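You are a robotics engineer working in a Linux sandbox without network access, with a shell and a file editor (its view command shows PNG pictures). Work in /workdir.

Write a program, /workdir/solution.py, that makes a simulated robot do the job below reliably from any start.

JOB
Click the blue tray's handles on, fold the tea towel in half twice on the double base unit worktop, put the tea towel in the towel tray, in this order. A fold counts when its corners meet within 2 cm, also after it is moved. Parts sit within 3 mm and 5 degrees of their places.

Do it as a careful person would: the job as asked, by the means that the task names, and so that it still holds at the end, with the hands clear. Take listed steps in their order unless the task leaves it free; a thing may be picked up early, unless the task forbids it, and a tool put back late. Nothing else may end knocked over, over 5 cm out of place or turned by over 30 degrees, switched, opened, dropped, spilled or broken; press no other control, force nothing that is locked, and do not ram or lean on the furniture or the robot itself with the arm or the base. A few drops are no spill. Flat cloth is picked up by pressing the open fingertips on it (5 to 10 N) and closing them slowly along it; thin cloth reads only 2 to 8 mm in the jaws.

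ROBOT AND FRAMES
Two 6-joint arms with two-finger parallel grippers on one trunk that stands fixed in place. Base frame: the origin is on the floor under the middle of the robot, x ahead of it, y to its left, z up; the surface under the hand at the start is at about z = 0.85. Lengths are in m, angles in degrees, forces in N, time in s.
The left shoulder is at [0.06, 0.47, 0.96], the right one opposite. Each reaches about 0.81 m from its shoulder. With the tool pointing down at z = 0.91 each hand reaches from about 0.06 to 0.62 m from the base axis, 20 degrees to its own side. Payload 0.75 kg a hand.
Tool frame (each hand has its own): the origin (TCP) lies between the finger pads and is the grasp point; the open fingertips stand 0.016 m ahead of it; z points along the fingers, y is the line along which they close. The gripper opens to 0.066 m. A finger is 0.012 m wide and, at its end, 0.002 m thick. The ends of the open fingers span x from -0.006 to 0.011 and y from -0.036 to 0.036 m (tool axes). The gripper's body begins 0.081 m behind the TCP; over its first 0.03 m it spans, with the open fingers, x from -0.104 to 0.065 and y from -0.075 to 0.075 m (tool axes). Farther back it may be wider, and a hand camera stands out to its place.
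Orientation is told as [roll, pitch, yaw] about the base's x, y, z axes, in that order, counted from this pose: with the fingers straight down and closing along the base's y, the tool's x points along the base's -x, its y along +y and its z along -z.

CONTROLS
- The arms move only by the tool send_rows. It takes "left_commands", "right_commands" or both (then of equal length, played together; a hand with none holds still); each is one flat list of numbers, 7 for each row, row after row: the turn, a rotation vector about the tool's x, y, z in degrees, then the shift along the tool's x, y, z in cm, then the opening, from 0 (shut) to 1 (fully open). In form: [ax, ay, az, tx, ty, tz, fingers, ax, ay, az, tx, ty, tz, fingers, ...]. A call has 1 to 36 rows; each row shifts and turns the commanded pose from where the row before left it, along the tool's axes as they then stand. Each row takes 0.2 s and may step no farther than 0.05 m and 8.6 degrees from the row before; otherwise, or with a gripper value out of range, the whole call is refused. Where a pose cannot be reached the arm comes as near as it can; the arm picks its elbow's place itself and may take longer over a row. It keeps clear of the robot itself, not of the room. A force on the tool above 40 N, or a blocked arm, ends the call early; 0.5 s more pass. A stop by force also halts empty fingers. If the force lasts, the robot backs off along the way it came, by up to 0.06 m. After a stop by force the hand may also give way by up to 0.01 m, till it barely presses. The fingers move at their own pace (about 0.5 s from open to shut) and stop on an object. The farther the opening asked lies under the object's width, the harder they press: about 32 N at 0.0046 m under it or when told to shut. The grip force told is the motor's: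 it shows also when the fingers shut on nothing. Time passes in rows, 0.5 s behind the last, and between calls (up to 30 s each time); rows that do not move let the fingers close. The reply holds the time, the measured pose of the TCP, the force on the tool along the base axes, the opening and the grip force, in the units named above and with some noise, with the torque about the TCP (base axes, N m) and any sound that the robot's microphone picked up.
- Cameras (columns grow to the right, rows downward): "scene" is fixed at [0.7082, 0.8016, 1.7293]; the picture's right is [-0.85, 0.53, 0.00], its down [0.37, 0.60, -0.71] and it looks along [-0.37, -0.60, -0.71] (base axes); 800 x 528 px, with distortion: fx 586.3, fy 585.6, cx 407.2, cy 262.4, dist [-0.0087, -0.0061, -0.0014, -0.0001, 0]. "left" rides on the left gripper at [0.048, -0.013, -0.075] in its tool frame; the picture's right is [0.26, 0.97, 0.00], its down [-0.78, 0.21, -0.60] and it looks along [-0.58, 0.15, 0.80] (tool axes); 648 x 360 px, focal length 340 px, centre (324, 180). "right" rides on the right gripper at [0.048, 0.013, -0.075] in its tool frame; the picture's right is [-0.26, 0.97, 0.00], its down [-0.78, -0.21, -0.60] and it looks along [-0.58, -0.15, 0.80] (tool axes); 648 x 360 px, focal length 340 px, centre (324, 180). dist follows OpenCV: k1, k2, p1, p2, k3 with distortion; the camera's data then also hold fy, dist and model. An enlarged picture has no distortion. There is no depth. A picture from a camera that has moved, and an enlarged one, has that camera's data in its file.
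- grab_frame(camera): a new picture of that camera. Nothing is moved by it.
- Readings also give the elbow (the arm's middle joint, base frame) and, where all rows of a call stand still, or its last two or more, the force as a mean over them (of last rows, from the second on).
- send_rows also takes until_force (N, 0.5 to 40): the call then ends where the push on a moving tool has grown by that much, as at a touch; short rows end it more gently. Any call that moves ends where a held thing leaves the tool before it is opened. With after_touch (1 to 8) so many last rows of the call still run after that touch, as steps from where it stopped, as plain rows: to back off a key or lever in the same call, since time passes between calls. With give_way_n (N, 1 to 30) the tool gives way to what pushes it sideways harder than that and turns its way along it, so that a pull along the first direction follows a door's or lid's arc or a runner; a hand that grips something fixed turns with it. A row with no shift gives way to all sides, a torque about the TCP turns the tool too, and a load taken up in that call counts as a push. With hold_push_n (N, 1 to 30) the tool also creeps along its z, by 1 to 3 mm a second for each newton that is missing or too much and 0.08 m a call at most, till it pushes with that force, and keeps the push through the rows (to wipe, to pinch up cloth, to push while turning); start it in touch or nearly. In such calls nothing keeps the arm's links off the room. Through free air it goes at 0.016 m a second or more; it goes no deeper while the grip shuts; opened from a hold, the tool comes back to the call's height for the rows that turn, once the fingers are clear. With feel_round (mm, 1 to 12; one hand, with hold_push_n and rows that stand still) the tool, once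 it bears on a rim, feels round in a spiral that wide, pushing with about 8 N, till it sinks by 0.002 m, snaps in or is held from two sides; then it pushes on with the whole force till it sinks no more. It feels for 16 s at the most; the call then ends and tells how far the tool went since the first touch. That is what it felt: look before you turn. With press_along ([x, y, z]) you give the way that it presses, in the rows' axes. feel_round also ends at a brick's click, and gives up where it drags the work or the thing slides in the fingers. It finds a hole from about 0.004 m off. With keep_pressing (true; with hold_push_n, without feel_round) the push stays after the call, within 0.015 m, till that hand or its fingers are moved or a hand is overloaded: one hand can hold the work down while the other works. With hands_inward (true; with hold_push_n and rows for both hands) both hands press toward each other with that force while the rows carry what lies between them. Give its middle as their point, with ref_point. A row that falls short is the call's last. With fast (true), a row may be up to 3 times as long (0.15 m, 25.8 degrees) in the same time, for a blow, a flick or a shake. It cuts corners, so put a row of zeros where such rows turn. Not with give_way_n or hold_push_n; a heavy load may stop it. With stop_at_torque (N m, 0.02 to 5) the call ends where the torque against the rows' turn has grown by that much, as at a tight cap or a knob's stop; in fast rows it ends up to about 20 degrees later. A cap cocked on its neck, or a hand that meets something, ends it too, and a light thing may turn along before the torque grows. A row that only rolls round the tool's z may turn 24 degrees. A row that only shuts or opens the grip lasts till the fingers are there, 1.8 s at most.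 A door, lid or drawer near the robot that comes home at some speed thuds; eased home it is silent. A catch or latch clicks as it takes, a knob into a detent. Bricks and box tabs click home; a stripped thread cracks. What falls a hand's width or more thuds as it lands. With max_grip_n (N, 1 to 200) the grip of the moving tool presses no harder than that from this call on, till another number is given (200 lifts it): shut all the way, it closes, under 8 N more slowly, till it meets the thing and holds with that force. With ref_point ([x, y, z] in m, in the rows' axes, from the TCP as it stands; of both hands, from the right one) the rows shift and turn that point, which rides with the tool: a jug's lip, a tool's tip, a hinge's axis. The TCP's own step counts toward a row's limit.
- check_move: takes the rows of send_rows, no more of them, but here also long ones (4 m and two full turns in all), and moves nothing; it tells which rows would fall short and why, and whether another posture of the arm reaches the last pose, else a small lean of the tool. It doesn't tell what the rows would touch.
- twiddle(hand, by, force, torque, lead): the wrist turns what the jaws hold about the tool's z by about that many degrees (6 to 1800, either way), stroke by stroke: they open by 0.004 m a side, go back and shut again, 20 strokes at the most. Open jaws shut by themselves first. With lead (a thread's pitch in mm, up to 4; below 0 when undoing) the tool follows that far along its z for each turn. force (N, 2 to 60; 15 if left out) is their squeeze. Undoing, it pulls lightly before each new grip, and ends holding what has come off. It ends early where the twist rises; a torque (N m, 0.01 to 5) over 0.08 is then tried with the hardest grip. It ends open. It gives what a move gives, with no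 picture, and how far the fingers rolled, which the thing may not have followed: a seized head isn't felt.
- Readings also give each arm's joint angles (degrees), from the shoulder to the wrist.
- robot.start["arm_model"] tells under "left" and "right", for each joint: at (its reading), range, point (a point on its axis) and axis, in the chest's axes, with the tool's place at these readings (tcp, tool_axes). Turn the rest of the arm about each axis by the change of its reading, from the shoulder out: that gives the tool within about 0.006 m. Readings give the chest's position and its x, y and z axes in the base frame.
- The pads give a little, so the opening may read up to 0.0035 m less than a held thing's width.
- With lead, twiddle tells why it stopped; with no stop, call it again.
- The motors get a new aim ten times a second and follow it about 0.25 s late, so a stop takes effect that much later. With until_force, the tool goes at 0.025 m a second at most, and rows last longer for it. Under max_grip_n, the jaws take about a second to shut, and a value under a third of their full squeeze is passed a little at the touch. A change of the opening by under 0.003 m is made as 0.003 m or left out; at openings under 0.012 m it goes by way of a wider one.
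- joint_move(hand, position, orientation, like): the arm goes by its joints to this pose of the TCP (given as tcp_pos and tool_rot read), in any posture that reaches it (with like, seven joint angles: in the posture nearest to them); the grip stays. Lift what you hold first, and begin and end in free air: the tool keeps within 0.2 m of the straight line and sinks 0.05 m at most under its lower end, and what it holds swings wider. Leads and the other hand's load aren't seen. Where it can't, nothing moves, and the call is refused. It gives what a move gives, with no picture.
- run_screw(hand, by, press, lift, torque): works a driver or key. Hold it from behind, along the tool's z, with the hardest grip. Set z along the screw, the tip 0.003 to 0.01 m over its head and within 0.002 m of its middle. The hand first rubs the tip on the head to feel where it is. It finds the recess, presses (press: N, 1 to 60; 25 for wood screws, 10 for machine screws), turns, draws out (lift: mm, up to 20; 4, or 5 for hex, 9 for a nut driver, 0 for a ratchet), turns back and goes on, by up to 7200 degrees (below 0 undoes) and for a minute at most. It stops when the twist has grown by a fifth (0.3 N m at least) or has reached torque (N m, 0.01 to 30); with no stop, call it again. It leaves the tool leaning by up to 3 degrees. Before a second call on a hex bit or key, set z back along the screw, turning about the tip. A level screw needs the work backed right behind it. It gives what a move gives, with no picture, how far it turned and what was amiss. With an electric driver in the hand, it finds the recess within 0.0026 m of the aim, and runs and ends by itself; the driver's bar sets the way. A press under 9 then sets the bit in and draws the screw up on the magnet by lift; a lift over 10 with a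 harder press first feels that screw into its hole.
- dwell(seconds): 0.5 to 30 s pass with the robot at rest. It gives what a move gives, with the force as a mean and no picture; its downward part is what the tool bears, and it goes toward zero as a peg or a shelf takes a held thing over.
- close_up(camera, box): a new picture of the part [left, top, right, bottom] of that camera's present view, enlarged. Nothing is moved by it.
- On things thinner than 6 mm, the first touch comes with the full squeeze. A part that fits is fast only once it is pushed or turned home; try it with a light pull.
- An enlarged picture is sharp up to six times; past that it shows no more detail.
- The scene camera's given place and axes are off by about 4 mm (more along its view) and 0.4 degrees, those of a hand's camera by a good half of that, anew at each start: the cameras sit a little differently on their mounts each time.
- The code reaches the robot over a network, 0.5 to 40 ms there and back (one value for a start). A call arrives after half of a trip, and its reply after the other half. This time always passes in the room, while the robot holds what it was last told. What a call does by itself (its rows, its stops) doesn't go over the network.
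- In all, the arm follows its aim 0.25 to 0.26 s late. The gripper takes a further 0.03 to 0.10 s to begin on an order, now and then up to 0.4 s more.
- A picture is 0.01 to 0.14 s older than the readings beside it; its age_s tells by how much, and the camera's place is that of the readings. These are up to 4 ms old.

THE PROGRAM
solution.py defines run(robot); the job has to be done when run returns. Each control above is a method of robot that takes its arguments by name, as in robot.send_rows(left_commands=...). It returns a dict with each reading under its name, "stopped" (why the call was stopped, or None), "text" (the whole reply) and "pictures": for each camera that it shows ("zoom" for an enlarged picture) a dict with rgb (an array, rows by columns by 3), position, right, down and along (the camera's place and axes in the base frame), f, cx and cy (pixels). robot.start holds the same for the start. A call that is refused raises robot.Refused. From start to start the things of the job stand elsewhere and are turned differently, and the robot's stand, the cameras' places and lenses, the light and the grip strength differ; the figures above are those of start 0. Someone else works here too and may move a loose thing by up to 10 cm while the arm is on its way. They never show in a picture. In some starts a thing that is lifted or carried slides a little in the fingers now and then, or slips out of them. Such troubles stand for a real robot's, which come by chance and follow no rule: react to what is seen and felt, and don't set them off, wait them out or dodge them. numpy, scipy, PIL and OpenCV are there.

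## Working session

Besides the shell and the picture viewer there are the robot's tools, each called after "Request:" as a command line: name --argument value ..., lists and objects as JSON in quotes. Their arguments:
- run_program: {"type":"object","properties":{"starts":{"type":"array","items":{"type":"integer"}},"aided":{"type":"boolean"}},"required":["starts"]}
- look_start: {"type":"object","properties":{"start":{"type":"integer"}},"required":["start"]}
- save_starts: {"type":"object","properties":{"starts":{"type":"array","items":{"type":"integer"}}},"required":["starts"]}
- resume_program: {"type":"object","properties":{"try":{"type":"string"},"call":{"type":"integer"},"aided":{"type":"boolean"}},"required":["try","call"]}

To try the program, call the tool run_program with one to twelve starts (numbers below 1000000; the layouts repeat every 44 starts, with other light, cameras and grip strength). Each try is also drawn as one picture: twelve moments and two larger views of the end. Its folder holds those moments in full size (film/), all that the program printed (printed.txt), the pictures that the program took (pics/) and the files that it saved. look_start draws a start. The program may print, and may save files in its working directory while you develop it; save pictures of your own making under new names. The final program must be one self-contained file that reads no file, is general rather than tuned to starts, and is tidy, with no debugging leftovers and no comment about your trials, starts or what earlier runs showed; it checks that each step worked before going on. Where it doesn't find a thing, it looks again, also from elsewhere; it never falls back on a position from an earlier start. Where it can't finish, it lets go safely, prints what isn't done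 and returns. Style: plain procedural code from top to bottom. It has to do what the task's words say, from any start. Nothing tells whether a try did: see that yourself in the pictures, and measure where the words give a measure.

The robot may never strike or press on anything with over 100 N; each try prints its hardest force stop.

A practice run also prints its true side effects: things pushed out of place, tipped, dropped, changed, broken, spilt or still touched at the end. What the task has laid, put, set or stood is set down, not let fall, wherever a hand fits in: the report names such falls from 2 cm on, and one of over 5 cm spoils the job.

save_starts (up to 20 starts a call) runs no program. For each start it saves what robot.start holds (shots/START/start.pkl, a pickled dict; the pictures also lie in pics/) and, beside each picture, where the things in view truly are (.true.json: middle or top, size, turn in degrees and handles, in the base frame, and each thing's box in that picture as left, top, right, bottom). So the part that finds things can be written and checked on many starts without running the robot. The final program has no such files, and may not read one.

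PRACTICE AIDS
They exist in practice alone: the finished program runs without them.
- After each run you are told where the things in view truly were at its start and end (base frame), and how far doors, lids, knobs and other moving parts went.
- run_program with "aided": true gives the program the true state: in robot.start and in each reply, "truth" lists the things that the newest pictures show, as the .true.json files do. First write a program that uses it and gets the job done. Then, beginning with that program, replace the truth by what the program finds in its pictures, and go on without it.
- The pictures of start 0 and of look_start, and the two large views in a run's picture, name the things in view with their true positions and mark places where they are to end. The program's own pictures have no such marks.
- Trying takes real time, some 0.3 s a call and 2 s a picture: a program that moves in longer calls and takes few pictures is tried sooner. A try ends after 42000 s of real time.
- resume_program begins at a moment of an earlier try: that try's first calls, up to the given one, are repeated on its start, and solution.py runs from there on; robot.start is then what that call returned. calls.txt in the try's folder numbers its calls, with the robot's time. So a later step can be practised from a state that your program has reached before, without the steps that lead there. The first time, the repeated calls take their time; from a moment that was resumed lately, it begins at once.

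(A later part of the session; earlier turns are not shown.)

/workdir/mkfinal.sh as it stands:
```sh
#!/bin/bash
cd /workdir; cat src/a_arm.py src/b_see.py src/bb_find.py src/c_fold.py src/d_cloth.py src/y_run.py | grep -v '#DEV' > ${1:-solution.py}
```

```bash
cd /workdir && cat src/d_cloth.py src/y_run.py src/z_dev.py
```

```text
# ---------------------------------------------------------------- handling the cloth

def slide(robot, layer, shown, spots, goal):
    """Press a fingertip of each hand on its spot of the layer and slide the cloth, kept taut, till the layer lies at the goal.

    Tells whether the layer still lay there to be slid."""
    spin = wrap(heading(goal[1][:, 0]) - heading(layer[1][:, 0]))
    pivot = np.mean(list(spots.values()), 0)
    start, end = flat(on(layer, pivot)), flat(on(goal, pivot))

    def place(spot, s):
        arm = turn(UP, spin * s) @ (flat(on(layer, spot)) - start)
        return start + (end - start) * [s, s * s, 0] + arm + unit(arm) * 0.004 * min(1, 5 * s) * abs(spin) / 90

    def leg(s, z, force=0):
        poses = {}
        for hand, spot in spots.items():
            point = place(spot, s)
            out = unit(point - SHOULDER[hand])
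            axes = turn(np.cross(out, UP), 12) @ lean((-20 if hand == 'left' else 115) + spin * s / 4, 0)
            push = force * (0.4 * unit(point - place(spot, s - 0.05)) - UP if s else -UP)
            poses[hand] = (*pressed(hand, reaching(hand, point + z * UP, axes), push), 0.)
        return poses

    move(robot, leg(0, 0.12), leg(0, 0.025))
    if not still_there(robot, layer, pivot, shown):
        return False
    move(robot, leg(0, 0.003, 5), step=0.012, touching=True)
    missed = {hand: flat(tip(hand)) - place(spot, 0) for hand, spot in spots.items()}
    count = 3 + int(max(np.linalg.norm(place(spot, 1) - place(spot, 0)) for spot in spots.values()) / 0.015)
    move(robot, *[leg(s, 0.003, 5) for s in np.linspace(0, 1, count)[1:]], touching=True)
    finish_slide(robot, {hand: place(spot, 1) + turn(UP, spin) @ missed[hand] for hand, spot in spots.items()})
    return True


def finish_slide(robot, ends):
    """Bring the pressing fingertips the rest of the way to these points and lift them off."""
    for _ in range(2):
        short = {hand: end - flat(tip(hand)) for hand, end in ends.items()}
        if max(np.linalg.norm(v) for v in short.values()) > 0.003:
            move(robot, {hand: (wanted[hand][0] + short[hand], wanted[hand][1]) for hand in ends}, touching=True)
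    here = {hand: pose(hand) for hand in ends}
    move(robot, here, *[{hand: reaching(hand, tip(hand) + z * UP, here[hand][1]) for hand in ends} for z in (0.01, 0.04)], step=0.015)


def holds_cloth(hands):
    return all(0.0006 < width(hand) < 0.011 for hand in hands)


def take(robot, layer, spots, shown, edge, style):
    """Scoop up the cloth where these spots of the layer overhang the worktop's edge.

    Gives the layer as each hand saw it, or None, with the hands drawn back, if one didn't get it."""
    tilts, roll, path, (ahead, above, last_roll) = style
    ends = {hand: layer for hand in spots}

    def leg(x, z, gap=JAW, wide=0., roll=roll):
        poses = {}
        for hand, spot in spots.items():
            lower = [edge + x - 0.006 * np.sin(np.radians(abs(tilts[hand]))), on(ends[hand], spot)[1] + wide * SIDE[hand], TOP + z]
            poses[hand] = (*reaching(hand, lower + turn(Y, -roll) @ X * gap / 2, side_on(hand, tilts[hand], roll)), gap / JAW)
        return poses

    move(robot, leg(path[0][0], 0.13, wide=0.02), leg(*path[0]))
    shares = []
    for hand, spot in spots.items():
        ends[hand], share = locate(hand_view(robot, hand), layer, spot, lambda at: around(spot, 0.13)(at) & shown(at), 0.006, 3, 0.003)
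        log('LOOK', TAG[0], hand, round(share, 2), 'vs scene', mm(on(ends[hand], spot) - on(layer, spot)))  #DEV
        shares.append(share)
    if min(shares) > 0.6:
        move(robot, leg(*path[1]), step=0.02)
        move(robot, *[leg(*point) for point in path[2:4]], step=0.02)
        show('under', spots)  #DEV
        move(robot, *[leg(*point) for point in path[4:]], leg(ahead, above, roll=last_roll), step=0.008)
        show('lifted', spots)  #DEV
        gaps = [JAW, 0.058, 0.05, 0.042, 0.034, 0.026, 0.02, 0.02]
        play(robot, {hand: [(*leg(ahead, above, gap, roll=last_roll)[hand][:2], before / JAW) for before, gap in zip(gaps, gaps[1:])] for hand in spots})
        jaws(robot, spots, 0, 5, max_grip_n=25)
        show('shut', spots)  #DEV
        wanted.update({hand: (pose(hand)[0], wanted[hand][1]) for hand in spots})
        if holds_cloth(spots):
            return ends
        jaws(robot, spots, 0.02)
    move(robot, leg(path[0][0], 0.01, 0.02), leg(path[0][0], 0.1, 0.02), step=0.015)
    return None


def mirror(a, b):
    """The reflection that lays a on b."""
    n = unit(b - a)
    return n * (n @ (a + b)), np.eye(3) - 2 * np.outer(n, n)


def carry_over(robot, starts, goals, style, yaw):
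    """Take the held edge over the rest of the cloth and wait a little short of its goal. Tells whether it is still held."""
    tilts, roll = style[:2]

    def leg(s, z, roll):
        return {hand: reaching(hand, flat(starts[hand]) + s * span + z * np.linalg.norm(span) * UP, side_on(hand, tilts[hand], roll, yaw * s)) for hand, span in spans.items()}

    spans = {hand: flat(goals[hand]) - flat(starts[hand]) for hand in starts}
    length = np.linalg.norm(list(spans.values()), axis=1).mean()
    path = [(0.04, 0.11, roll), (0.2, 0.27, roll), (0.3, 0.35, roll), (0.4, 0.42, 26), (0.5, 0.46, 10), (0.65, 0.43, 0), (0.82, 0.27, 0)]
    move(robot, *[leg(*point) for point in path], leg(1 - 0.021 / length, 0.04 / length, 0), step=0.022)
    return holds_cloth(starts)


def lay_down(robot, goals, style, yaw, floor):
    """Set the held edge down and let go of it."""
    def leg(x, z, gap):
        return {hand: (*reaching(hand, flat(goal) + (x + gap / 2) * way(yaw) + (floor + z) * UP, side_on(hand, style[0][hand], 0, yaw)), gap / JAW) for hand, goal in goals.items()}

    move(robot, leg(-0.008, 0.022, 0), step=0.01)
    move(robot, leg(0, 0.008, 0), step=0.006)
    DEV['rel'] = {hand: tip(hand) for hand in goals}; DEV['down'] = look_truth(robot, 'down')  #DEV
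    jaws(robot, goals, 0.014, 4)
    move(robot, leg(0.02, 0.043, 0.014), step=0.008)
    move(robot, shifted(goals, 0.03 * UP))


def off_goal(layer, goal, spots):
    """How far these spots of the layer lie from their goal, toward or away from the worktop's edge."""
    return np.abs((on(layer, spots) - on(goal, spots))[..., 0]).max()


def clear_of(tray):
    return max(part[:, 1].max() for part in placed(TRAY, tray))


# ---------------------------------------------------------------- the first fold

# The reflection of the cut that brings both near corners as close to the far ones as its skew allows.
FIRST_CREASE = mirror(-way(-1.2), way(-1.2))
# Each hand lets go a little off its goal: the tab beyond the fingers falls forward, and the lower layer gives a little.
FIRST_LEAD = {'left': np.array([-0.007, -0.0005, 0]), 'right': np.array([-0.0039, -0.0022, 0])}
MEET = 0.02
NEAR, FAR = {'left': NEAR_LEFT, 'right': NEAR_RIGHT}, {'left': FAR_LEFT, 'right': FAR_RIGHT}


def take_near_edge(robot, towel, tray, edge):
    """Slide the flat towel till it overhangs the worktop and take its near corners.

    Gives the towel, the scene's view of it and the towel as each hand saw it, or three Nones."""
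    for attempt in range(7):
        TAG[0] = 'flat'  #DEV
        towel, view = find_layer(robot, towel, MIDDLE, everywhere, 0.28)
        if towel is None:
            break
        y = max(towel[0][1] - (0 if attempt else 0.02), clear_of(tray) + 0.215)
        goal = np.array([edge - 0.017 + 0.15, y, TOP + PLY]), np.eye(3)
        log('SLID', mm(edge - on(towel, CORNERS[:2])[:, 0]), 'true', mm(edge - true_corners()[:2, 0]), 'z', mm(true_corners()[:2, 2] - TOP))  #DEV
        if off_goal(towel, goal, CORNERS[:2]) < 0.005 + 0.0005 * attempt and y - towel[0][1] < 0.015:
            TAG[0] = 'take1'  #DEV
            ends = take(robot, towel, {hand: NEAR[hand] - [0, 0.015 * SIDE[hand]] for hand in HANDS}, everywhere, edge, FIRST)
            if ends:
                return towel, view, ends
        elif slide(robot, towel, everywhere, {'left': NEAR_LEFT + [0.055, -0.07], 'right': NEAR_RIGHT + [0.055, 0.06]}, goal):
            towel = goal
        park(robot)
    return None, None, None


def fold_once(robot, towel, view, ends):
    """Lay the held near corners on the far ones. Gives the upper layer, or None."""
    c0 = true_corners()  #DEV
    move(robot, shifted(HANDS, -0.022 * X), step=0.008)
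    before = locate(view, towel, MIDDLE, far_part, 0.002, 0.5)[0]
    TAG[0] = 'drawn1'  #DEV
    drawn_back, share = locate(scene_view(robot, towel[0], 0.28), (before[0] - 0.012 * X, before[1]), MIDDLE, far_part, 0.005, 1)
    if share < 0.5:
        return None
    towel = within(drawn_back, relative(before, towel))
    grips = {hand: spot_of(within(drawn_back, relative(before, ends[hand])), tip(hand)) - [0.003, 0] for hand in HANDS}
    c = true_corners()  #DEV
    for i, hand in enumerate(HANDS): log('TAB1', hand, round(share, 2), 'taut', mm(NEAR[hand] - grips[hand]), 'true (tool)', mm((c[i] - tip(hand)) @ pose(hand)[1]), 'drawn', mm(on(drawn_back, FAR[hand]) - on(before, FAR[hand]))[:2], mm(c[3 - i] - c0[3 - i])[:2])  #DEV
    top = within(towel, FIRST_CREASE)
    yaw = heading(-top[1] @ towel[1].T @ X)
    goals = {hand: on(top, grips[hand]) + FIRST_LEAD[hand] for hand in HANDS}
    if not carry_over(robot, {hand: tip(hand) for hand in HANDS}, goals, FIRST, yaw):
        return None
    c1 = look_truth(robot, 'hover1')  #DEV
    lay_down(robot, goals, FIRST, yaw, PLY)
    park(robot)
    c2 = look_truth(robot, 'fold1')  #DEV
    for i, hand in enumerate(HANDS):  #DEV
        log('RES1', hand, 'miss', mm(c2[i] - c2[3 - i]), 'aimed', mm(on(top, NEAR[hand]) - on(towel, FAR[hand]))[:2], 'tip-low', mm(DEV['rel'][hand] - DEV['down'][3 - i]), 'tab', mm(DEV['down'][i] - DEV['rel'][hand]), 'hand', mm(DEV['rel'][hand] - goals[hand])[:2], 'low moved', mm(c1[3 - i] - c[3 - i])[:2], mm(DEV['down'][3 - i] - c1[3 - i])[:2], mm(c2[3 - i] - DEV['down'][3 - i])[:2])  #DEV
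    return top[0] + PLY * UP, top[1]


def lower_layer(view, top):
    """The strip's lower layer, as the view shows it where it sticks out beside the upper one; or None."""
    hem = cloth(np.linspace(1, 0, 40), 0)

    def exposed(spots):
        above = spot_of(top, on(low, spots))
        return (above[:, 0] < np.interp(above[:, 1], hem[:, 1], hem[:, 0]) - 0.003) & (spots[:, 0] > 0.09)

    low = within((top[0] - PLY * UP, top[1]), FIRST_CREASE)
    for shift in (0.004, 0.002):
        low, share = locate(view, low, np.array([0.13, 0]), exposed, shift, 200 * shift)
    return low if share > 0.7 else None


def check_strip(robot, top):
    """The strip's upper layer, or None, and whether its corners lie on the lower ones."""
    TAG[0] = 'strip'  #DEV
    top, view = find_layer(robot, top, STRIP_MIDDLE, near_half, 0.24)
    low = top and lower_layer(view, top)
    if low: log('STRIP', [mm(on(top, NEAR[hand]) - on(low, FAR[hand]))[:2] for hand in HANDS])  #DEV
    return top, bool(low) and all(np.linalg.norm(on(top, NEAR[hand]) - on(low, FAR[hand])) < MEET for hand in HANDS)


# ---------------------------------------------------------------- the second fold

CREASE_END = cloth(1, 0.48)
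PACKET_MIDDLE, PACKET_FOCUS, PACKET_CORNER = np.array([[0.075, -0.095], [0.1, -0.14], [0.146, -0.185]])
# The strip's length from its far corner to the middle of the held ones, how far that middle usually lies to the side of the
# right fingertips, and how far off the goal the hands let go.
STRIP_LENGTH, ASIDE, SECOND_LEAD = 0.374, -0.017, np.array([0, -0.0034, 0])


def take_strip_end(robot, top, edge):
    """Turn the strip to point away from the robot, with its right end over the worktop's edge, and take that end.

    Gives the strip's far end, the spot of it that lies over the lower corner, how far the middle of the held corners lies to the
    side of the right fingertips and how far the right hand's view differs from the scene camera's; or None."""
    axes = turn(UP, 92 - heading(top[1][:, :2] @ (CREASE_END - NEAR_RIGHT))) @ top[1]
    goal = np.array([edge - 0.012, max(-0.045, on(top, NEAR_RIGHT)[1] + 0.075), top[0][2]]) - axes[:, :2] @ NEAR_RIGHT, axes
    for attempt in range(6):
        slid = slide(robot, top, near_half, {'left': np.array([-0.06, 0.1]), 'right': np.array([-0.08, -0.115])}, goal)
        park(robot)
        TAG[0] = 'turned'  #DEV
        top, view = find_layer(robot, goal if slid else top, STRIP_MIDDLE, near_half, 0.24)
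        if top is None:
            break
        near_end = locate(view, top, np.array([-0.075, -0.17]), right_end, 0.005, 3)[0]
        c = true_corners(); log('TURNED', 'off', mm(on(near_end, [NEAR_RIGHT, CREASE_END]) - on(goal, [NEAR_RIGHT, CREASE_END])), 'true over', mm(edge - c[1:3, 0]), 'z', mm(c[1:3, 2] - TOP), 'pairs', mm(c[0] - c[3]), mm(c[1] - c[2]))  #DEV
        if off_goal(near_end, goal, [NEAR_RIGHT, CREASE_END]) < 0.0035 + 0.0005 * attempt:
            TAG[0] = 'take2'  #DEV
            ends = take(robot, near_end, {'left': CREASE_END - [0.027, 0], 'right': NEAR_RIGHT + [0.012, 0]}, near_half, edge, SECOND)
            if ends:
                far_end = locate(view, top, NEAR_LEFT, left_end, 0.008, 5)[0]
                low = lower_layer(view, top) or within(top, FIRST_CREASE)
                pair = (NEAR_RIGHT + spot_of(near_end, on(low, FAR_RIGHT))) / 2
                seen = on(ends['right'], pair)
                return far_end, spot_of(far_end, on(low, FAR_LEFT)), (seen - tip('right'))[1], seen - on(near_end, pair)
            park(robot)
        else:
            top = near_end
    return None


def fold_again(robot, end, under, aside, drift):
    """Lay the strip's held end on its far end. Gives the top layer, or None."""
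    def look(layer, shown, shift, spin):
        return locate(scene_view(robot, on(layer, NEAR_LEFT + [0.04, -0.04]), 0.14), layer, NEAR_LEFT, shown, shift, spin)

    tab = np.array([0, aside, 0])  #DEV
    before = on(end, NEAR_LEFT)  #DEV
    back = (NEAREST - tip('right')[0]) * X
    move(robot, shifted(HANDS, back + 0.005 * UP), step=0.015)
    starts = {hand: tip(hand) for hand in HANDS}
    TAG[0] = 'far2'  #DEV
    end, share = look((end[0] + back + 0.008 * X, end[1]), left_end, 0.015, 5)
    c = true_corners(); log('TAB2', round(share, 2), 'plain', mm(tab), 'far end lag', mm(on(end, NEAR_LEFT) - before - back), 'free length %.0f' % (1000 * np.linalg.norm(flat(on(end, NEAR_LEFT)) - flat(tip('right')))), 'true (tool)', mm((c[1:3] - tip('right')) @ pose('right')[1]), 'far vs truth', mm(on(end, NEAR_LEFT) - c[0])[:2], 'under', mm(on(end, under) - c[3])[:2], 'drift', mm(drift))  #DEV
    gripped = STRIP_LENGTH - np.linalg.norm(flat(on(end, NEAR_LEFT)) - flat(starts['right']))
    if share < 0.5 or not 0 < gripped < 0.04:
        return None
    pair, target = flat(starts['right'] + [-gripped, ASIDE + 0.6 * (aside - ASIDE), 0]), on(end, (NEAR_LEFT + under) / 2)
    crease = mirror(pair, flat(target + drift * [0.5, 1, 0] + SECOND_LEAD))
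    yaw = heading(-crease[1] @ X)
    goals = {hand: crease[0] + crease[1] @ starts[hand] for hand in HANDS}
    if not carry_over(robot, starts, goals, SECOND, yaw):
        return None
    TAG[0] = 'hover2'  #DEV
    dragged, share = look(end, around(NEAR_LEFT, 0.05), 0.004, 1)
    c1 = true_corners(); log('HOVER', round(share, 2), mm(on(dragged, NEAR_LEFT) - on(end, NEAR_LEFT)))  #DEV
    if share > 0.8:
        goals = {hand: goal + on(dragged, NEAR_LEFT) - on(end, NEAR_LEFT) for hand, goal in goals.items()}
    lay_down(robot, goals, SECOND, yaw, 0.005)
    park(robot)
    c2 = look_truth(robot, 'fold2'); d = DEV['down']; low = [0, 3]  #DEV
    log('RES2', spread(c2), 'miss', mm(c2[1:3].mean(0) - c2[low].mean(0)), 'tip-low', mm(DEV['rel']['right'] - d[low].mean(0)), 'tab', mm(d[1:3] - DEV['rel']['right']), 'hand', mm(DEV['rel']['right'] - goals['right'])[:2], 'low moved', *[mm((q - p)[low, :2].mean(0)) for p, q in ((c, c1), (c1, d), (d, c2))], 'yaw %.1f' % yaw)  #DEV
    axes = crease[1] @ end[1] @ FIRST_CREASE[1]
    return np.r_[target[:2] - axes[:2, :2] @ PACKET_CORNER, TOP + 4 * PLY], axes


def check_packet(robot, packet):
    """The folded towel's top layer, or None, and whether its corner lies on the lower ones."""
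    TAG[0] = 'folded'  #DEV
    seen = find_layer(robot, packet, PACKET_FOCUS, top_quarter, 0.17)[0]
    if seen: log('PACKET', mm(on(seen, FAR_RIGHT) - on(packet, PACKET_CORNER)), round(wrap(heading(seen[1][:, 0]) - heading(packet[1][:, 0])), 1))  #DEV
    return seen, bool(seen) and np.linalg.norm(on(seen, FAR_RIGHT) - on(packet, PACKET_CORNER)) < MEET


# ---------------------------------------------------------------- taking the towel to the tray

def swivel(robot, packet, goal):
    """Press the left hand's open fingertips on the folded towel, draw it near, turn it round and slide it to the goal.

    Tells whether the towel still lay there to be slid."""
    spin = wrap(heading(goal[1][:, 0]) - heading(packet[1][:, 0]))
    start, end = flat(on(packet, PACKET_MIDDLE)), flat(on(goal, PACKET_MIDDLE))
    pivot = end + 0.035 * X if abs(spin) > 30 else start
    first = heading(start - SHOULDER['left'])
    path = [np.r_[start, first], np.r_[pivot, heading(pivot - SHOULDER['left'])], np.r_[pivot, first + spin], np.r_[end, first + spin]]

    def leg(place, z, force=0, toward=np.zeros(3)):
        return {'left': (*pressed('left', reaching('left', place[:3] + z * UP, lean(place[3], 0)), force * (0.4 * toward - UP)), 1.)}

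    move(robot, leg(path[0], 0.12), leg(path[0], 0.03))
    if not still_there(robot, packet, PACKET_MIDDLE, top_quarter):
        return False
    move(robot, leg(path[0], 0.007, 6), step=0.012, touching=True)
    missed = flat(tip('left')) - start
    legs = []
    for a, b in zip(path, path[1:]):
        length = np.linalg.norm((b - a)[:3])
        places = np.linspace(a, b, 2 + int(max(length / 0.015, abs(b - a)[3] / 6)))[1:]
        legs += [leg(place, 0.007, 6, (b - a)[:3] / max(length, 0.01)) for place in places]
    move(robot, *legs, touching=True)
    finish_slide(robot, {'left': end + turn(UP, spin) @ missed})
    return True


def take_packet(robot, packet, tray, edge):
    """Turn the folded towel till its four corners overhang the worktop, and take it by them. Gives where it lay, or None."""
    axes = turn(UP, 180 - heading(packet[1][:, :2] @ PACKET_CORNER)) @ packet[1]
    goal = np.array([edge - 0.026, max(0.07, clear_of(tray) + 0.15), packet[0][2]]) - axes[:, :2] @ PACKET_CORNER, axes
    for attempt in range(7):
        TAG[0] = 'packet'  #DEV
        packet = find_layer(robot, packet, PACKET_FOCUS, top_quarter, 0.17)[0]
        if packet is None:
            break
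        log('BROUGHT', mm(on(packet, PACKET_CORNER) - on(goal, PACKET_CORNER))[:2], round(wrap(heading(packet[1][:, 0]) - heading(goal[1][:, 0]))), spread(true_corners()), 'vs truth', mm(on(packet, FAR_RIGHT) - true_corners()[2]), 'over', mm(edge - true_corners()[:, 0]))  #DEV
        if off_goal(packet, goal, PACKET_CORNER) < 0.003 + 0.0005 * attempt and angle(packet[1].T @ goal[1], np.eye(3)) < 15:
            TAG[0] = 'take3'  #DEV
            if take(robot, packet, {'right': PACKET_CORNER}, top_quarter, edge, THIRD):
                look_truth(robot, 'held3'); log('HELD3', spread(true_corners()), mm((true_corners() - tip('right')) @ pose('right')[1]))  #DEV
                return packet
        elif swivel(robot, packet, goal):
            packet = goal
        park(robot)
    return None


def lay_in_tray(robot, tray):
    """Lower the hanging towel into the tray, drawing it back over the floor so that it lies flat. Tells whether it is seen there."""
    tilt, length, roll = THIRD[0]['right'], 0.208, 20

    def leg(back, z, roll, gap=0):
        yaw = wrap(heading(tray[1][:, 0]) + 45, 180) - 84
        point = tray[0] + (0.126 - back - gap / 2) * way(yaw) + 0.005 * way(yaw + 90) + (FLOOR + z) * UP
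        return {'right': (*reaching('right', point, side_on('right', 2, roll, yaw)), gap / JAW)}

    lifts = (0.02, 0.05, THIRD[3][2]), (0.09, 0.15, 10), (0.13, length + 0.1, 0)
    move(robot, *[{'right': reaching('right', tip('right') + [x, 0, z], side_on('right', tilt, r))} for x, z, r in lifts], step=0.025)
    look_truth(robot, 'hanging', tip('right') - 0.1 * UP); log('HANG', spread(true_corners()), 'tabs', mm((true_corners() - tip('right')) @ pose('right')[1][:, 2]), 'w %.4f' % width('right'))  #DEV
    for _ in range(3):
        if not holds_cloth(['right']):
            return False
        move(robot, leg(0.015, length + 0.1, 0), step=0.025)
        TAG[0] = 'tray3'  #DEV
        before, tray = tray, tray_in(robot, tray)[0] or tray
        log('   tray moved', mm(tray[0] - before[0]))  #DEV
        if np.linalg.norm(tray[0] - before[0]) < 0.006:
            break
    move(robot, leg(0.008, length + 0.006, 0), step=0.015)
    move(robot, leg(0.04, length - 0.025, 0), leg(length / 2 + 0.02, length / 2 + 0.005, roll / 2), step=0.012)
    move(robot, leg(length - 0.016, 0.035, roll), leg(length - 0.003, 0.016, roll), step=0.012)
    look_truth(robot, 'laid', tray[0]); log('LAID', spread(true_corners()), mm(true_corners().mean(0) - tip('right')))  #DEV
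    jaws(robot, ['right'], 0.018, 4)
    move(robot, leg(length + 0.008, 0.05, roll, 0.018), leg(length + 0.015, 0.11, roll, 0.018), step=0.012)
    park(robot)
    TAG[0] = 'end'  #DEV
    view = scene_view(robot, tray[0], 0.2)
    floor = drawn(view, placed([block([-0.06, 0.06], [-0.05, 0.05], [0.02])], tray), tray[0], 0.2) > 0
    c = true_corners(); log('END', spread(c), mm(relative(tray, (c.mean(0), np.eye(3)))[0]), 'pale %.2f' % blue_or_grey(view, tray[0], 0.2)[floor].mean())  #DEV
    return blue_or_grey(view, tray[0], 0.2)[floor].mean() < -0.3


# ---------------------------------------------------------------- the job

def work(robot, undone):
    """Do the steps in their order, striking each from the list once it is done."""
    park(robot)
    towel, edge = get_bearings(robot)
    if towel is None:
        return
    if fit_handles(robot) == 2:
        undone.remove('clicking the handles on')
    park(robot)
    tray = find_tray(robot)[0]
    if tray is None:
        return

    top = None
    for _ in range(2):
        towel, view, ends = take_near_edge(robot, towel, tray, edge)
        top = ends and fold_once(robot, towel, view, ends)
        if top or not ends:
            break
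        let_go(robot)
    top, met = check_strip(robot, top) if top else (None, False)
    if top is None:
        return
    if met:
        undone.remove('the first fold')

    packet = None
    for _ in range(2):
        held = take_strip_end(robot, top, edge)
        packet = held and fold_again(robot, *held)
        if packet or not held:
            break
        let_go(robot)
        top = find_layer(robot, held[0], STRIP_MIDDLE, near_half, 0.24)[0]
        if top is None:
            return
    packet, met = check_packet(robot, packet) if packet else (None, False)
    if packet is None:
        return
    if met:
        undone.remove('the second fold')

    for _ in range(2):
        tray = find_tray(robot, tray)[0] or tray
        packet = take_packet(robot, packet, tray, edge)
        if packet is None:
            return
        if lay_in_tray(robot, tray):
            undone.remove('putting the towel in the tray')
            return
        let_go(robot)


def run(robot):
    undone = ['clicking the handles on', 'the first fold', 'the second fold', 'putting the towel in the tray']
    begin(robot)
    dev_params()  #DEV
    try:
        work(robot, undone)
    except robot.Refused as refusal:
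        print('A call was refused:', refusal)
    if undone:
        let_go(robot)
        print('Not done:', ', '.join(undone))
    log('UNDONE', undone)  #DEV


# ---- dev helpers
import os, re, pickle
LOGF, KEPT, TAG, DEV, P = [], [], ['start'], {}, {}
def log(*a):
    if not LOGF: LOGF.append(open('log.txt', 'w'))
    np.set_printoptions(precision=4, suppress=True, linewidth=200)
    print('%.1f' % state.get('time', 0), *a, file=LOGF[0], flush=True)
def extra(): return ' | '.join(l for l in state['text'].split('\n') if not l.startswith(('left_', 'right_', 'left joints', 'right joints', 'chest', 'time')))
def mm(x): return np.round(np.asarray(x) * 1000).astype(int).tolist()
def show(tag, hands=HANDS):
    log('  ', tag, *['%s err %s F %s w %.4f' % (h[0], mm(tip(h) - wanted[h][0] - wanted[h][1] @ TIP), np.round(state[h + '_contact_force']).astype(int).tolist(), width(h)) for h in hands], extra())
def variant(): return int(re.search(r'start(\d+)', os.getcwd()).group(1)) // 44
def truth(name): return [t for t in state.get('truth', []) if t['name'] == name]
def keep(tag, r, cam):
    pic = r['pictures'][cam]
    cv2.imwrite('k%03d_%s_%s.png' % (len(KEPT), tag, cam[0]), np.asarray(pic['rgb'])[..., ::-1])
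    camera = eye(pic) if cam == 'zoom' else within(pose(cam), mount[cam])
    KEPT.append(dict(tag=tag, cam=cam, camera=camera, pic={k: v for k, v in pic.items() if k != 'rgb'}, truth=r.get('truth'), flaws=dict(flaws), mount=dict(mount), offset=DEV.get('offset'), state={k: v for k, v in state.items() if k not in ('pictures', 'truth', 'arm_model', 'text')}))
    pickle.dump((state['arm_model'], KEPT), open('kept.pkl', 'wb'))
    if r.get('truth'): state['truth'] = r['truth'] + [t for t in state.get('truth', []) if t['name'] not in {u['name'] for u in r['truth']}]
def true_corners():
    t = truth('tea towel')
    return np.array(t[0]['own_corners']) + DEV.get('offset', 0) if t else np.zeros((4, 3))
def look_truth(robot, tag, at=None):
    if 'truth' not in state: return np.zeros((4, 3))
    TAG[0] = tag; scene_view(robot, true_corners().mean(0) if at is None else under_view(robot, at), 0.26 if at is None else 0.22)
    return true_corners()
def dev_draw(pic, camera, layer, shown, share):
    im = np.array(pic['rgb'][..., ::-1])
    for st in STRIPES + [(0, 1, 0, 1)]:
        b = border(*st); W = on(layer, b); ok = shown(b)
        for p, u, k in zip(W, project(pic, W, camera), ok):
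            if (p - camera[0]) @ camera[1][:, 2] > 0.02 and np.abs(u).max() < 3000: cv2.circle(im, (int(round(u[0])), int(round(u[1]))), 1, (0, 0, 255) if k else (0, 200, 255), -1)
    cv2.putText(im, '%.2f' % share, (5, im.shape[0] - 8), 0, 0.7, (0, 255, 0), 2)
    cv2.imwrite('f%03d_%s.jpg' % (len(KEPT) - 1, TAG[0]), im)
def dev_outline(view, shape, frame, marks, share):
    im = np.array(view[0]['rgb'][..., ::-1])
    for u in marks: cv2.circle(im, (int(round(u[0])), int(round(u[1]))), 1, (0, 255, 0), -1)
    for u in project(view[0], placed([outline(shape, frame, view[1][0], 0.002)[0]], frame)[0], view[1]):
        if np.abs(u).max() < 3000: cv2.circle(im, (int(round(u[0])), int(round(u[1]))), 1, (0, 0, 255), -1)
    cv2.putText(im, '%.2f' % share, (5, im.shape[0] - 8), 0, 0.7, (0, 255, 0), 2)
    DEV['n'] = DEV.get('n', 0) + 1; DEV['im'] = im
    if KEPT: cv2.imwrite('o%03d_%s_%d.jpg' % (len(KEPT) - 1, TAG[0], DEV['n']), im)
def spread(c): return 'max %.0f %s' % (1000 * np.linalg.norm(c[:, None] - c, axis=2).max(), str(mm(c - c.mean(0))).replace(', ', ','))
def true_layer(c):
    m = c[:, :2].mean(0); H = CORNERS.T @ (c[:, :2] - m)
    return np.r_[m, TOP + PLY], turn(UP, np.degrees(np.arctan2(H[0, 1] - H[1, 0], H[0, 0] + H[1, 1])))
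def under_view(robot, at): return np.r_[shadow(at[None], eye(robot.start['pictures']['scene'])[0])[0], TOP]
def dev_tray(robot, tray):
    if 'truth' not in state: return ''
    scene_view(robot, tray[0], 0.2)
    return [(mm(t['centre'][2] - TOP), t['tilt']) for t in truth('towel tray') + truth('tray handle')]
def dev_params():
    log('start', 0)
```

```bash
cd /workdir && ./mkfinal.sh && cmp solution.py final_043.py; cat t_scene.py; cat dec.py; cat opt2.py; cat dry.py
```

```text
import sys,json,glob,pickle,numpy as np,cv2
from multiprocessing import Pool
from final_043 import *
np.set_printoptions(linewidth=220,suppress=True,precision=1)
def true_layer(c):
    m = c[:, :2].mean(0); H = CORNERS.T @ (c[:, :2] - m)
    return np.r_[m, TOP + PLY], turn(UP, np.degrees(np.arctan2(H[0, 1] - H[1, 0], H[0, 0] + H[1, 1])))
def T(k,name='tea towel'): return [t for t in k['truth'] if t['name']==name][0]
def through(a,b,p,q,z,flip):
    "layer with spots a,b at p,q"
    M=np.diag([1.,-1,1]) if flip else np.eye(3)
    R=turn(UP,heading(q-p)-heading(M[:2,:2]@(b-a)))@M
    return np.r_[p[:2]-R[:2,:2]@a,z],R
VAR={'none':None,'z':[.004,.004,.015,1e-5,1e-5,.02],'t.2':[.004,.004,.015,.003,.003,.02],'t.4':[.004,.004,.015,.007,.007,.02]}
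def one(d):
    m,K=pickle.load(open(d+'/kept.pkl','rb'))
    def view(i,fix):
        k=K[i];p=dict(k['pic'],rgb=cv2.imread(glob.glob(d+'/k%03d_*'%i)[0])[...,::-1].copy());return p,within(eye(p),fix)
    I=(np.zeros(3),np.eye(3))
    idx=lambda tag:[i for i,k in enumerate(K) if k['tag']==tag and k['cam']=='zoom']
    i0=[i for i in idx('start')][-1];c0=np.array(T(K[i0])['own_corners'])
    v=view(i0,I);towel,s=locate(v,spot_layer(v,true_layer(c0),MIDDLE,everywhere),MIDDLE,everywhere,0.01,5)
    out={}
    for name,sp in VAR.items():
        fix,s1=I,s
        if sp:
            cam,s1=match_stripes(v[0],v[1],towel,towel[0],everywhere,np.array(sp));fix=relative(v[1],cam)
        off=(towel[0]-true_layer(c0)[0])*[1,1,0];yaw=wrap(heading(towel[1][:,0])-heading(true_layer(c0)[1][:,0]))
        W=lambda c:towel[0]*[1,1,0]+(c+off-towel[0]*[1,1,0])@turn(UP,yaw).T
        i=idx('far2')[-1];c=W(np.array(T(K[i])['own_corners']))
        it=idx('turned')[-1];ct=W(np.array(T(K[it])['own_corners']))
        top=through(NEAR_LEFT,NEAR_RIGHT,ct[0],ct[1],TOP+2*PLY,True)
        top,st=locate(view(it,fix),top,STRIP_MIDDLE,near_half,0.01,5)
        near,sn=locate(view(it,fix),top,np.array([-0.075,-0.17]),right_end,0.005,3)
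        far,sf=locate(view(i,fix),(top[0]+(c[0]-ct[0])*[1,1,0],top[1]),NEAR_LEFT,left_end,0.015,5)
        j=idx('tray')[1];t=T(K[j],'towel tray');tr=(flat(W(np.array(t['centre']))),turn(UP,t['yaw']+yaw))
        tray,sy=fit_outline(view(j,fix),TRAY,tr,spread_of(0.006,3))
        i1=idx('drawn1')[-1];c1=W(np.array(T(K[i1])['own_corners']))
        dr,sd=locate(view(i1,fix),through(FAR_LEFT,FAR_RIGHT,c1[3],c1[2],TOP+PLY,False),MIDDLE,far_part,0.005,1)
        out[name]=np.r_[100*s1,100*st,100*sf,100*sy,1000*np.r_[(on(far,NEAR_LEFT)-c[0])[:2],(on(near,NEAR_RIGHT)-ct[1])[:2],(tray[0]-tr[0])[:2],(on(dr,FAR_LEFT)-c1[3])[:2],(on(dr,FAR_RIGHT)-c1[2])[:2]]]
    return out
ds=sorted({d.split('_')[1]:d for a in sys.argv[1:] for d in sorted(glob.glob('runs/%s_*'%a))}.values())
with Pool(4) as p: R=p.map(one,ds)
pickle.dump((ds,R),open('/tmp/scene.pkl','wb'))
print('shares flat strip far tray | far xy | near xy | tray xy | FL FR')
for d,r in zip(ds,R): print(d[5:],r['none'][:10],r['t.4'][:10])
for n in VAR:
    M=np.array([r[n] for r in R]);print(n,'mean',M.mean(0),'\n     sd',M.std(0),'far-near',(M[:,4:6]-M[:,6:8]).std(0),'min share',M[:,:4].min(0))
import re,glob,sys,json,numpy as np
np.set_printoptions(linewidth=220,suppress=True,precision=1)
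def arr(s): return np.array(json.loads(s),float)
A=r'(\[[-\d, \[\]]*\])'
rows=[];names=[]
for d in sorted(sum([glob.glob('runs/%s_*'%a) for a in sys.argv[1:]],[])):
    L=open(d+'/log.txt').read()
    t=re.search(r'TAB2 ([\d.]+) plain %s far end lag %s free length (\d+) true \(tool\) %s far vs truth %s under %s'%((A,)*5),L)
    r=re.search(r'RES2 .* miss %s tip-low %s tab %s hand %s low moved (\[.*?\]) (\[.*?\]) (\[.*?\]) yaw (\S+)'%((A,)*4),L)
    if not t or not r: continue
    plain,lag,free,true,far,under=arr(t[2]),arr(t[3]),float(t[4]),arr(t[5]),arr(t[6]),arr(t[7])
    miss,tl,tab,hand,m1,m2,m3=[arr(r[i]) for i in range(1,8)];yaw=float(r[8])
    fin=miss[:2]+m3-tl[:2]
    tb=plain[:2].copy(); tb[0]=-18.3+0.4*(tb[0]+18.3)+6
    n=np.array([np.cos(np.radians(yaw/2)),np.sin(np.radians(yaw/2))]); pred=tb-2*n*(n@tb)
    rows.append(np.r_[miss[:2],(far+under)/2,m1,m2+m3,hand,fin-pred,tab.mean(0)[:2],fin-tab.mean(0)[:2],plain[:2],true.mean(0)[[0,2]],lag[:2],yaw,free]);names.append(d[5:])
R=np.array(rows)
cols='mx my ex ey m1x m1y m2x m2y hx hy tex tey dnx dny fallx fally plx ply trx trz lagx lagy yaw free'.split()
print(' '*14,*['%5s'%c for c in cols])
for n,r in zip(names,R): print(n.ljust(14),*['%5.1f'%v for v in r])
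print('mean'.ljust(14),*['%5.1f'%v for v in R.mean(0)]);print('sd'.ljust(14),*['%5.1f'%v for v in R.std(0)])
al=R[:,0]*0.48-R[:,1]*0.88
print('corr along'.ljust(14),*['%5.2f'%np.corrcoef(al,v)[0,1] for v in R.T]); print('along',al.mean(),al.std())
np.save('/tmp/dec.npy',R)
import re,glob,sys,json,pickle,numpy as np,itertools
from scipy.optimize import minimize
np.set_printoptions(linewidth=220,suppress=True,precision=2)
def arr(s): return np.array(json.loads(s),float)
A=r'(\[[-\d, \[\]]*\])'
def T(k):
    t=[t for t in k['truth'] or [] if t['name']=='tea towel']
    return t[0] if t else None
def frame(t):
    c=np.array(t['own_corners']); d=c.mean(0)[:2]-np.array(t['centre'][:2]); b=np.arctan2(d[1],d[0])
    return np.array([[np.cos(b),np.sin(b),0],[-np.sin(b),np.cos(b),0],[0,0,1]])
def pk(t):
    c=np.array(t['own_corners']); return (c-c[3])@frame(t).T*1000
D=[]
for d in sorted(sum([glob.glob('runs/%s_*'%a) for a in sys.argv[1:]],[])):
    L=open(d+'/log.txt').read()
    t=re.search(r'TAB2 ([\d.]+) plain %s far end lag %s free length (\d+) true \(tool\) %s far vs truth %s under %s drift %s'%((A,)*6),L)
    r=re.search(r'RES2 .* miss %s tip-low %s tab %s hand %s low moved (\[.*?\]) (\[.*?\]) (\[.*?\]) yaw (\S+)'%((A,)*4),L)
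    if not t or not r: continue
    m,K=pickle.load(open(d+'/kept.pkl','rb'))
    f=[k for k in K if k['tag']=='fold2' and T(k)];e=[k for k in K if k['tag']=='end' and T(k)]
    plain,lag,free,true,far,under,drift=arr(t[2]),arr(t[3]),float(t[4]),arr(t[5]),arr(t[6]),arr(t[7]),arr(t[8])
    miss,tl,tab,hand,m1,m2,m3=[arr(r[i]) for i in range(1,8)];yaw=float(r[8]);run=int(d[5:8])
    rel=tl[:2]+m2+m1-(far+under)/2
    y=miss[:2]-rel
    if run<42: y=y+m1-np.array([1.2,0.9])
    D.append(dict(n=d[5:],run=run,y=y,hand=hand,miss=miss[:2],ply=plain[1],free=free,yaw=yaw,lag=lag[0],drift=drift[:2],R=frame(T(f[0])),f=pk(T(f[0])),e=pk(T(e[-1]))))
def goal(d,gf=1,ga=0.6,gl=0,gd=(0.5,1),lead=(0,-3.4)):
    v=np.array([374-356-gf*(d['free']-356)+gl*(d['lag']-5.5),17-ga*(d['ply']+17)])
    n=np.array([np.cos(np.radians(d['yaw']/2)),np.sin(np.radians(d['yaw']/2))])
    return d['drift']*gd+lead+v-2*n*(n@v)
def misses(**k): return np.array([goal(d,**k)+d['hand']+d['y'] for d in D])
print('check 044',[(d['n'][-4:],(goal(d)+d['hand']+d['y']-d['miss']).round(1).tolist()) for d in D if d['run']==44])
S=[d['e']-d['f'] for d in D if abs((d['e']-d['f'])[0,0])<5]
def spreads(M,dl):
    F=np.array([d['f']+np.outer([0,1,1,0],d['R']@np.r_[m+dl-d['miss'],0]) for d,m in zip(D,M)])
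    E=(F[:,None]+np.array(S)[None]).reshape(-1,4,3)
    sp=lambda Q:np.linalg.norm(Q[:,:,None]-Q[:,None],axis=3).max((1,2))
    return sp(F),sp(E)
soft=lambda s:np.mean(1/(1+np.exp(-(s-20)/0.6)))
for k in [dict(),dict(gl=0.4),dict(gl=0.8),dict(gl=0.4,gf=0.7),dict(gl=0.4,gd=(0,1)),dict(gl=0.4,gd=(0.5,0.7)),dict(gl=0.4,ga=0.3),dict(gl=0.4,ga=0.9),dict(gl=0.4,gd=(1,1))]:
    M=misses(**k);al=M@[0.48,-0.88];ac=M@[0.88,0.48]
    r=minimize(lambda dl:0.6*soft(spreads(M,dl)[0])+soft(spreads(M,dl)[1]),[0,0],method='Nelder-Mead',options=dict(initial_simplex=[[0,0],[1,0],[0,1]]))
    f,e=spreads(M,r.x);f0,e0=spreads(M,np.zeros(2))
    print(k,'mean',M.mean(0),'along %.1f±%.2f across %.1f±%.2f'%(al.mean(),al.std(),ac.mean(),ac.std()),'now fail f %.3f e %.3f'%(soft(f0),soft(e0)),'best',r.x,'fail f %.3f e %.3f'%(soft(f),soft(e)))
"""Kinematic dry run: no physics, checks reach, row limits and clearances."""
import pickle,sys,os,json,numpy as np,importlib,traceback
from scipy.spatial.transform import Rotation as Rot
from scipy.spatial import cKDTree
import lay
class Refused(Exception): pass
def inverse(S,h,p,R,q):
    q,read,J=S.follow(h,np.array(q,float),(p,R));lim=np.array(S.state['arm_model'][h]['range'])
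    if np.linalg.norm(read[0]-p)>1e-3 or (q<lim[:,0]-1e-6).any() or (q>lim[:,1]+1e-6).any(): return None
    return q
def grid(*r,s=0.012): return np.stack(np.meshgrid(*[np.linspace(a,b,max(2,int((b-a)/s)+1)) for a,b in r]),-1).reshape(-1,3)
BODY=np.vstack([grid((-.025,.025),(-.075,.075),(-.115,-.081)),grid((.02,.065),(-.03,.03),(-.11,-.065)),grid((-.112,-.03),(-.04,.04),(-.135,-.08)),grid((-.035,.035),(-.035,.035),(-.24,-.11))])
def cloud(p,R,g):
    f=[[x*(1 if z>-.02 else 2),s*(g*.033+(0.003 if z>-0.01 else 0.015)),z] for s in(1,-1) for x in(-.006,.011) for z in np.linspace(-.08,.0155,9)]
    return np.vstack([BODY,f])@R.T+p
class Dry:
    Refused=Refused
    def __init__(s,start,S):
        os.chdir('/workdir');s.S=S;s.start=pickle.load(open(f'/workdir/shots/{start%44}/start.pkl','rb'));s.T=lay.things(start%44)
        s.start['truth']=list(v for k,v in s.T.items() if k!='handles')+list(s.T.get('handles',{}).values())
        s.r={k:v for k,v in s.start.items() if k not in('pictures',)};s.r['stopped']=None;s.r['text']='';s.n=0;s.g={'left':1,'right':1};s.worst={};s.true={}
        w=np.array(s.T['double base unit worktop']['top']);s.w=w
        s.bowl=w[:2]+[-0.168,0.205];s.caddy=w[:2]+[0.132,0.195];s.roll=w[:2]+[0.252,-0.035];s.kettle=w[:2]+[0.112,-0.535]
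        t=s.T['towel tray'];s.tray=np.array(t['centre']),S.turn(S.UP,t['yaw'])
    def note(s,kind,d,lim):
        if d<lim:
            k=(kind,s.where)
            s.worst[k]=min(s.worst.get(k,9),d)
    def send_rows(s,**k):
        S=s.S;s.n+=1;s.r['text']='heard: snap' if s.n%7==0 else ''
        s.where='#%d '%s.n+'/'.join('%s:%d'%(f.name,f.lineno) for f in traceback.extract_stack() if f.filename.endswith('solution.py') and f.name not in('send','play','move','run','jaws','work')) or 'run'
        cur={h:[np.array(s.r[h+'_tcp_pos']),Rot.from_euler('xyz',s.r[h+'_tool_rot'],degrees=True).as_matrix()@S.DOWN,np.array(s.r[h+'_joint angles'])] for h in S.HANDS}
        rows={h:np.reshape(k[h+'_commands'],(-1,7)) for h in S.HANDS if h+'_commands' in k};n=len(list(rows.values())[0]);assert n<=36
        for i in range(n):
            for h in rows:
                row=rows[h][i];p,R,q=cur[h]
                if np.linalg.norm(row[:3])>8.6 or np.linalg.norm(row[3:6])>5 or not 0<=row[6]<=1: print('ROW LIMIT',s.where,h,row)
                p=p+R@row[3:6]/100
                if 'feel_edge' in s.where and p[2]<0.86 and p[0]>s.w[0]-0.35-0.011: s.lag=p[0]-(s.w[0]-0.35-0.011)
                else: s.lag=0
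                R=R@Rot.from_rotvec(row[:3],degrees=True).as_matrix();s.g[h]=row[6]
                q2=inverse(S,h,p,R,q)
                if q2 is None or q2[3]>168: s.note('UNREACHABLE '+h,-1,0)
                else: s.note('singular '+h,(abs(q2[5])-8)/1000,0.011);q=q2
                cur[h]=[p,R,q]
                if os.environ.get('Q') and os.environ['Q'] in s.where and h==os.environ.get('QH','left') and i%2==0: print(s.where,i,np.round(p,3),np.round(q[[0,1,3,4,5,6]]).astype(int))
            C={h:cloud(*cur[h][:2],s.g[h]) for h in S.HANDS}
            s.note('hands',cKDTree(C['left']).query(C['right'])[0].min(),0.02)
            for h in rows:
                c=C[h]
                for name,ctr,r,top in(('bowl',s.bowl,0.125,0.974),('caddy',s.caddy,0.12,1.045),('roll',s.roll,0.06,1.08),('kettle',s.kettle,0.072,1.07)):
                    rr=r if name!='bowl' else 0.125*np.sqrt(np.clip(0.25+0.75*(c[:,2]-0.85)/0.124,0.01,1))
                    s.note(name+' '+h,np.maximum(np.linalg.norm(c[:,:2]-ctr,axis=1)-rr,c[:,2]-top).min(),0.02)
                if 'handle' not in s.where or 'park' in s.where:
                    if 'lay_in' in s.where: c=c[:len(BODY)]
                    l=(c-s.tray[0])@s.tray[1];s.note('tray '+h,np.minimum(np.max([np.abs(l[:,0])-.118,np.abs(l[:,1])-.105,c[:,2]-.89],0),np.max([np.abs(l[:,0])-.138,np.abs(l[:,1])-.03,c[:,2]-.937],0)).min(),0.02)
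                b=c[:len(BODY)];s.note('top '+h,np.maximum(b[:,2]-0.85,s.w[0]-0.35-b[:,0]).min(),0.015)
        if str(s.n) in os.environ.get('DRAW','').split(','):
            import cv2
            im=np.full((600,900,3),255,np.uint8);px=lambda p:(int(450-p[1]*1000),int(750-p[0]*1000))
            cv2.circle(im,px(s.bowl),125,(0,0,0));cv2.line(im,px([s.w[0]-.35,1]),px([s.w[0]-.35,-1]),(0,0,0))
            for a,b in((.118,.105),(.138,.03)): cv2.polylines(im,[np.array([px(s.tray[0]+s.tray[1]@[i*a,j*b,0]) for i,j in((1,1),(1,-1),(-1,-1),(-1,1))])],True,(255,0,0))
            for h in S.HANDS:
                for p in sorted(C[h],key=lambda p:-p[2]):
                    t=np.clip((p[2]-.85)/.2,0,1);cv2.circle(im,px(p),2,(int(200*t),int(200*t),255) if h=='left' else (int(200*t),160,int(200*t)),-1)
            cv2.putText(im,s.where,(5,20),0,.6,(0,0,0));cv2.imwrite('/workdir/v/dry%d.png'%s.n,im)
        for h in rows:
            p,R,q=cur[h];s.r[h+'_tcp_pos']=list(p);s.r[h+'_tool_rot']=list(Rot.from_matrix(R@S.DOWN).as_euler('xyz',degrees=True));s.r[h+'_joint angles']=list(q);s.r[h+'_grip_width']=max(0.019 if 'handle' in s.where or 'click' in s.where else 0.002,s.g[h]*0.066);s.true[h]=list(p)
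        s.r['time']+=0.5+0.2*n
        if s.lag:
            p,R,q=cur['right'];p=p-[s.lag,0,0];return dict(s.r,right_tcp_pos=list(p))
        return dict(s.r)
    def grab_frame(s,**k): return dict(s.r,pictures=s.start['pictures'])
    def close_up(s,**k): return dict(s.r,pictures={'zoom':s.start['pictures']['scene']})
def stub(S,rb):
    tt=rb.T['towel tray'];tray=np.r_[tt['centre'][:2],0.85],S.turn(S.UP,tt['yaw']);H=list(rb.T['handles'].values())
    first=[S.true_layer(np.array(rb.T['tea towel']['own_corners']))]
    S.find_layer=lambda r,layer,*a:(first.pop() if first else layer,1);S.find_tray=S.tray_in=lambda r,*a:(tray,1);S.still_there=lambda *a:True
    S.blue_or_grey=lambda v,m,r:-np.ones((2*round(r/S.CELL)+1,)*2)
    def lh(v,t):
        if H: h=H.pop();return np.r_[h['centre'][:2],0.854],S.turn(S.UP,h['yaw'])
    S.loose_handle=lh;S.fit_outline=lambda v,sh,f,*a:(f,1.)
    S.keep=lambda *a:None;S.locate=lambda view,layer,*a:(layer,1.);S.match_stripes=lambda p,c,*a:(c,1.);S.finger_mount=lambda h,p:S.mount[h];S.FRICTION=S.FRICTION*0;S.STIFF=S.STIFF*1e3
if __name__=='__main__':
    for st in map(int,sys.argv[1:]):
        os.chdir('/workdir');import solution;importlib.reload(solution);rb=Dry(st,solution);stub(solution,rb)
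        if hasattr(solution,'dry_stub'): solution.dry_stub(rb)
        os.makedirs(f'/tmp/d_start{st}',exist_ok=True);os.chdir(f'/tmp/d_start{st}');solution.run(rb);print('--',st,'calls',rb.n,'t %.0f'%rb.r['time'])
        W={}
        import re
        for (kind,where),d in rb.worst.items():
            k=kind,re.sub(r':\d+','',where.split(' ',1)[1]);W[k]=min(W.get(k,(9,'')),(d,where.split()[0]))
        print('   ','; '.join('%s %.0f %s %s'%(k[0],d*1000,n,k[1]) for k,(d,n) in W.items() if d<float(os.environ.get('LIM',0.012))))
```

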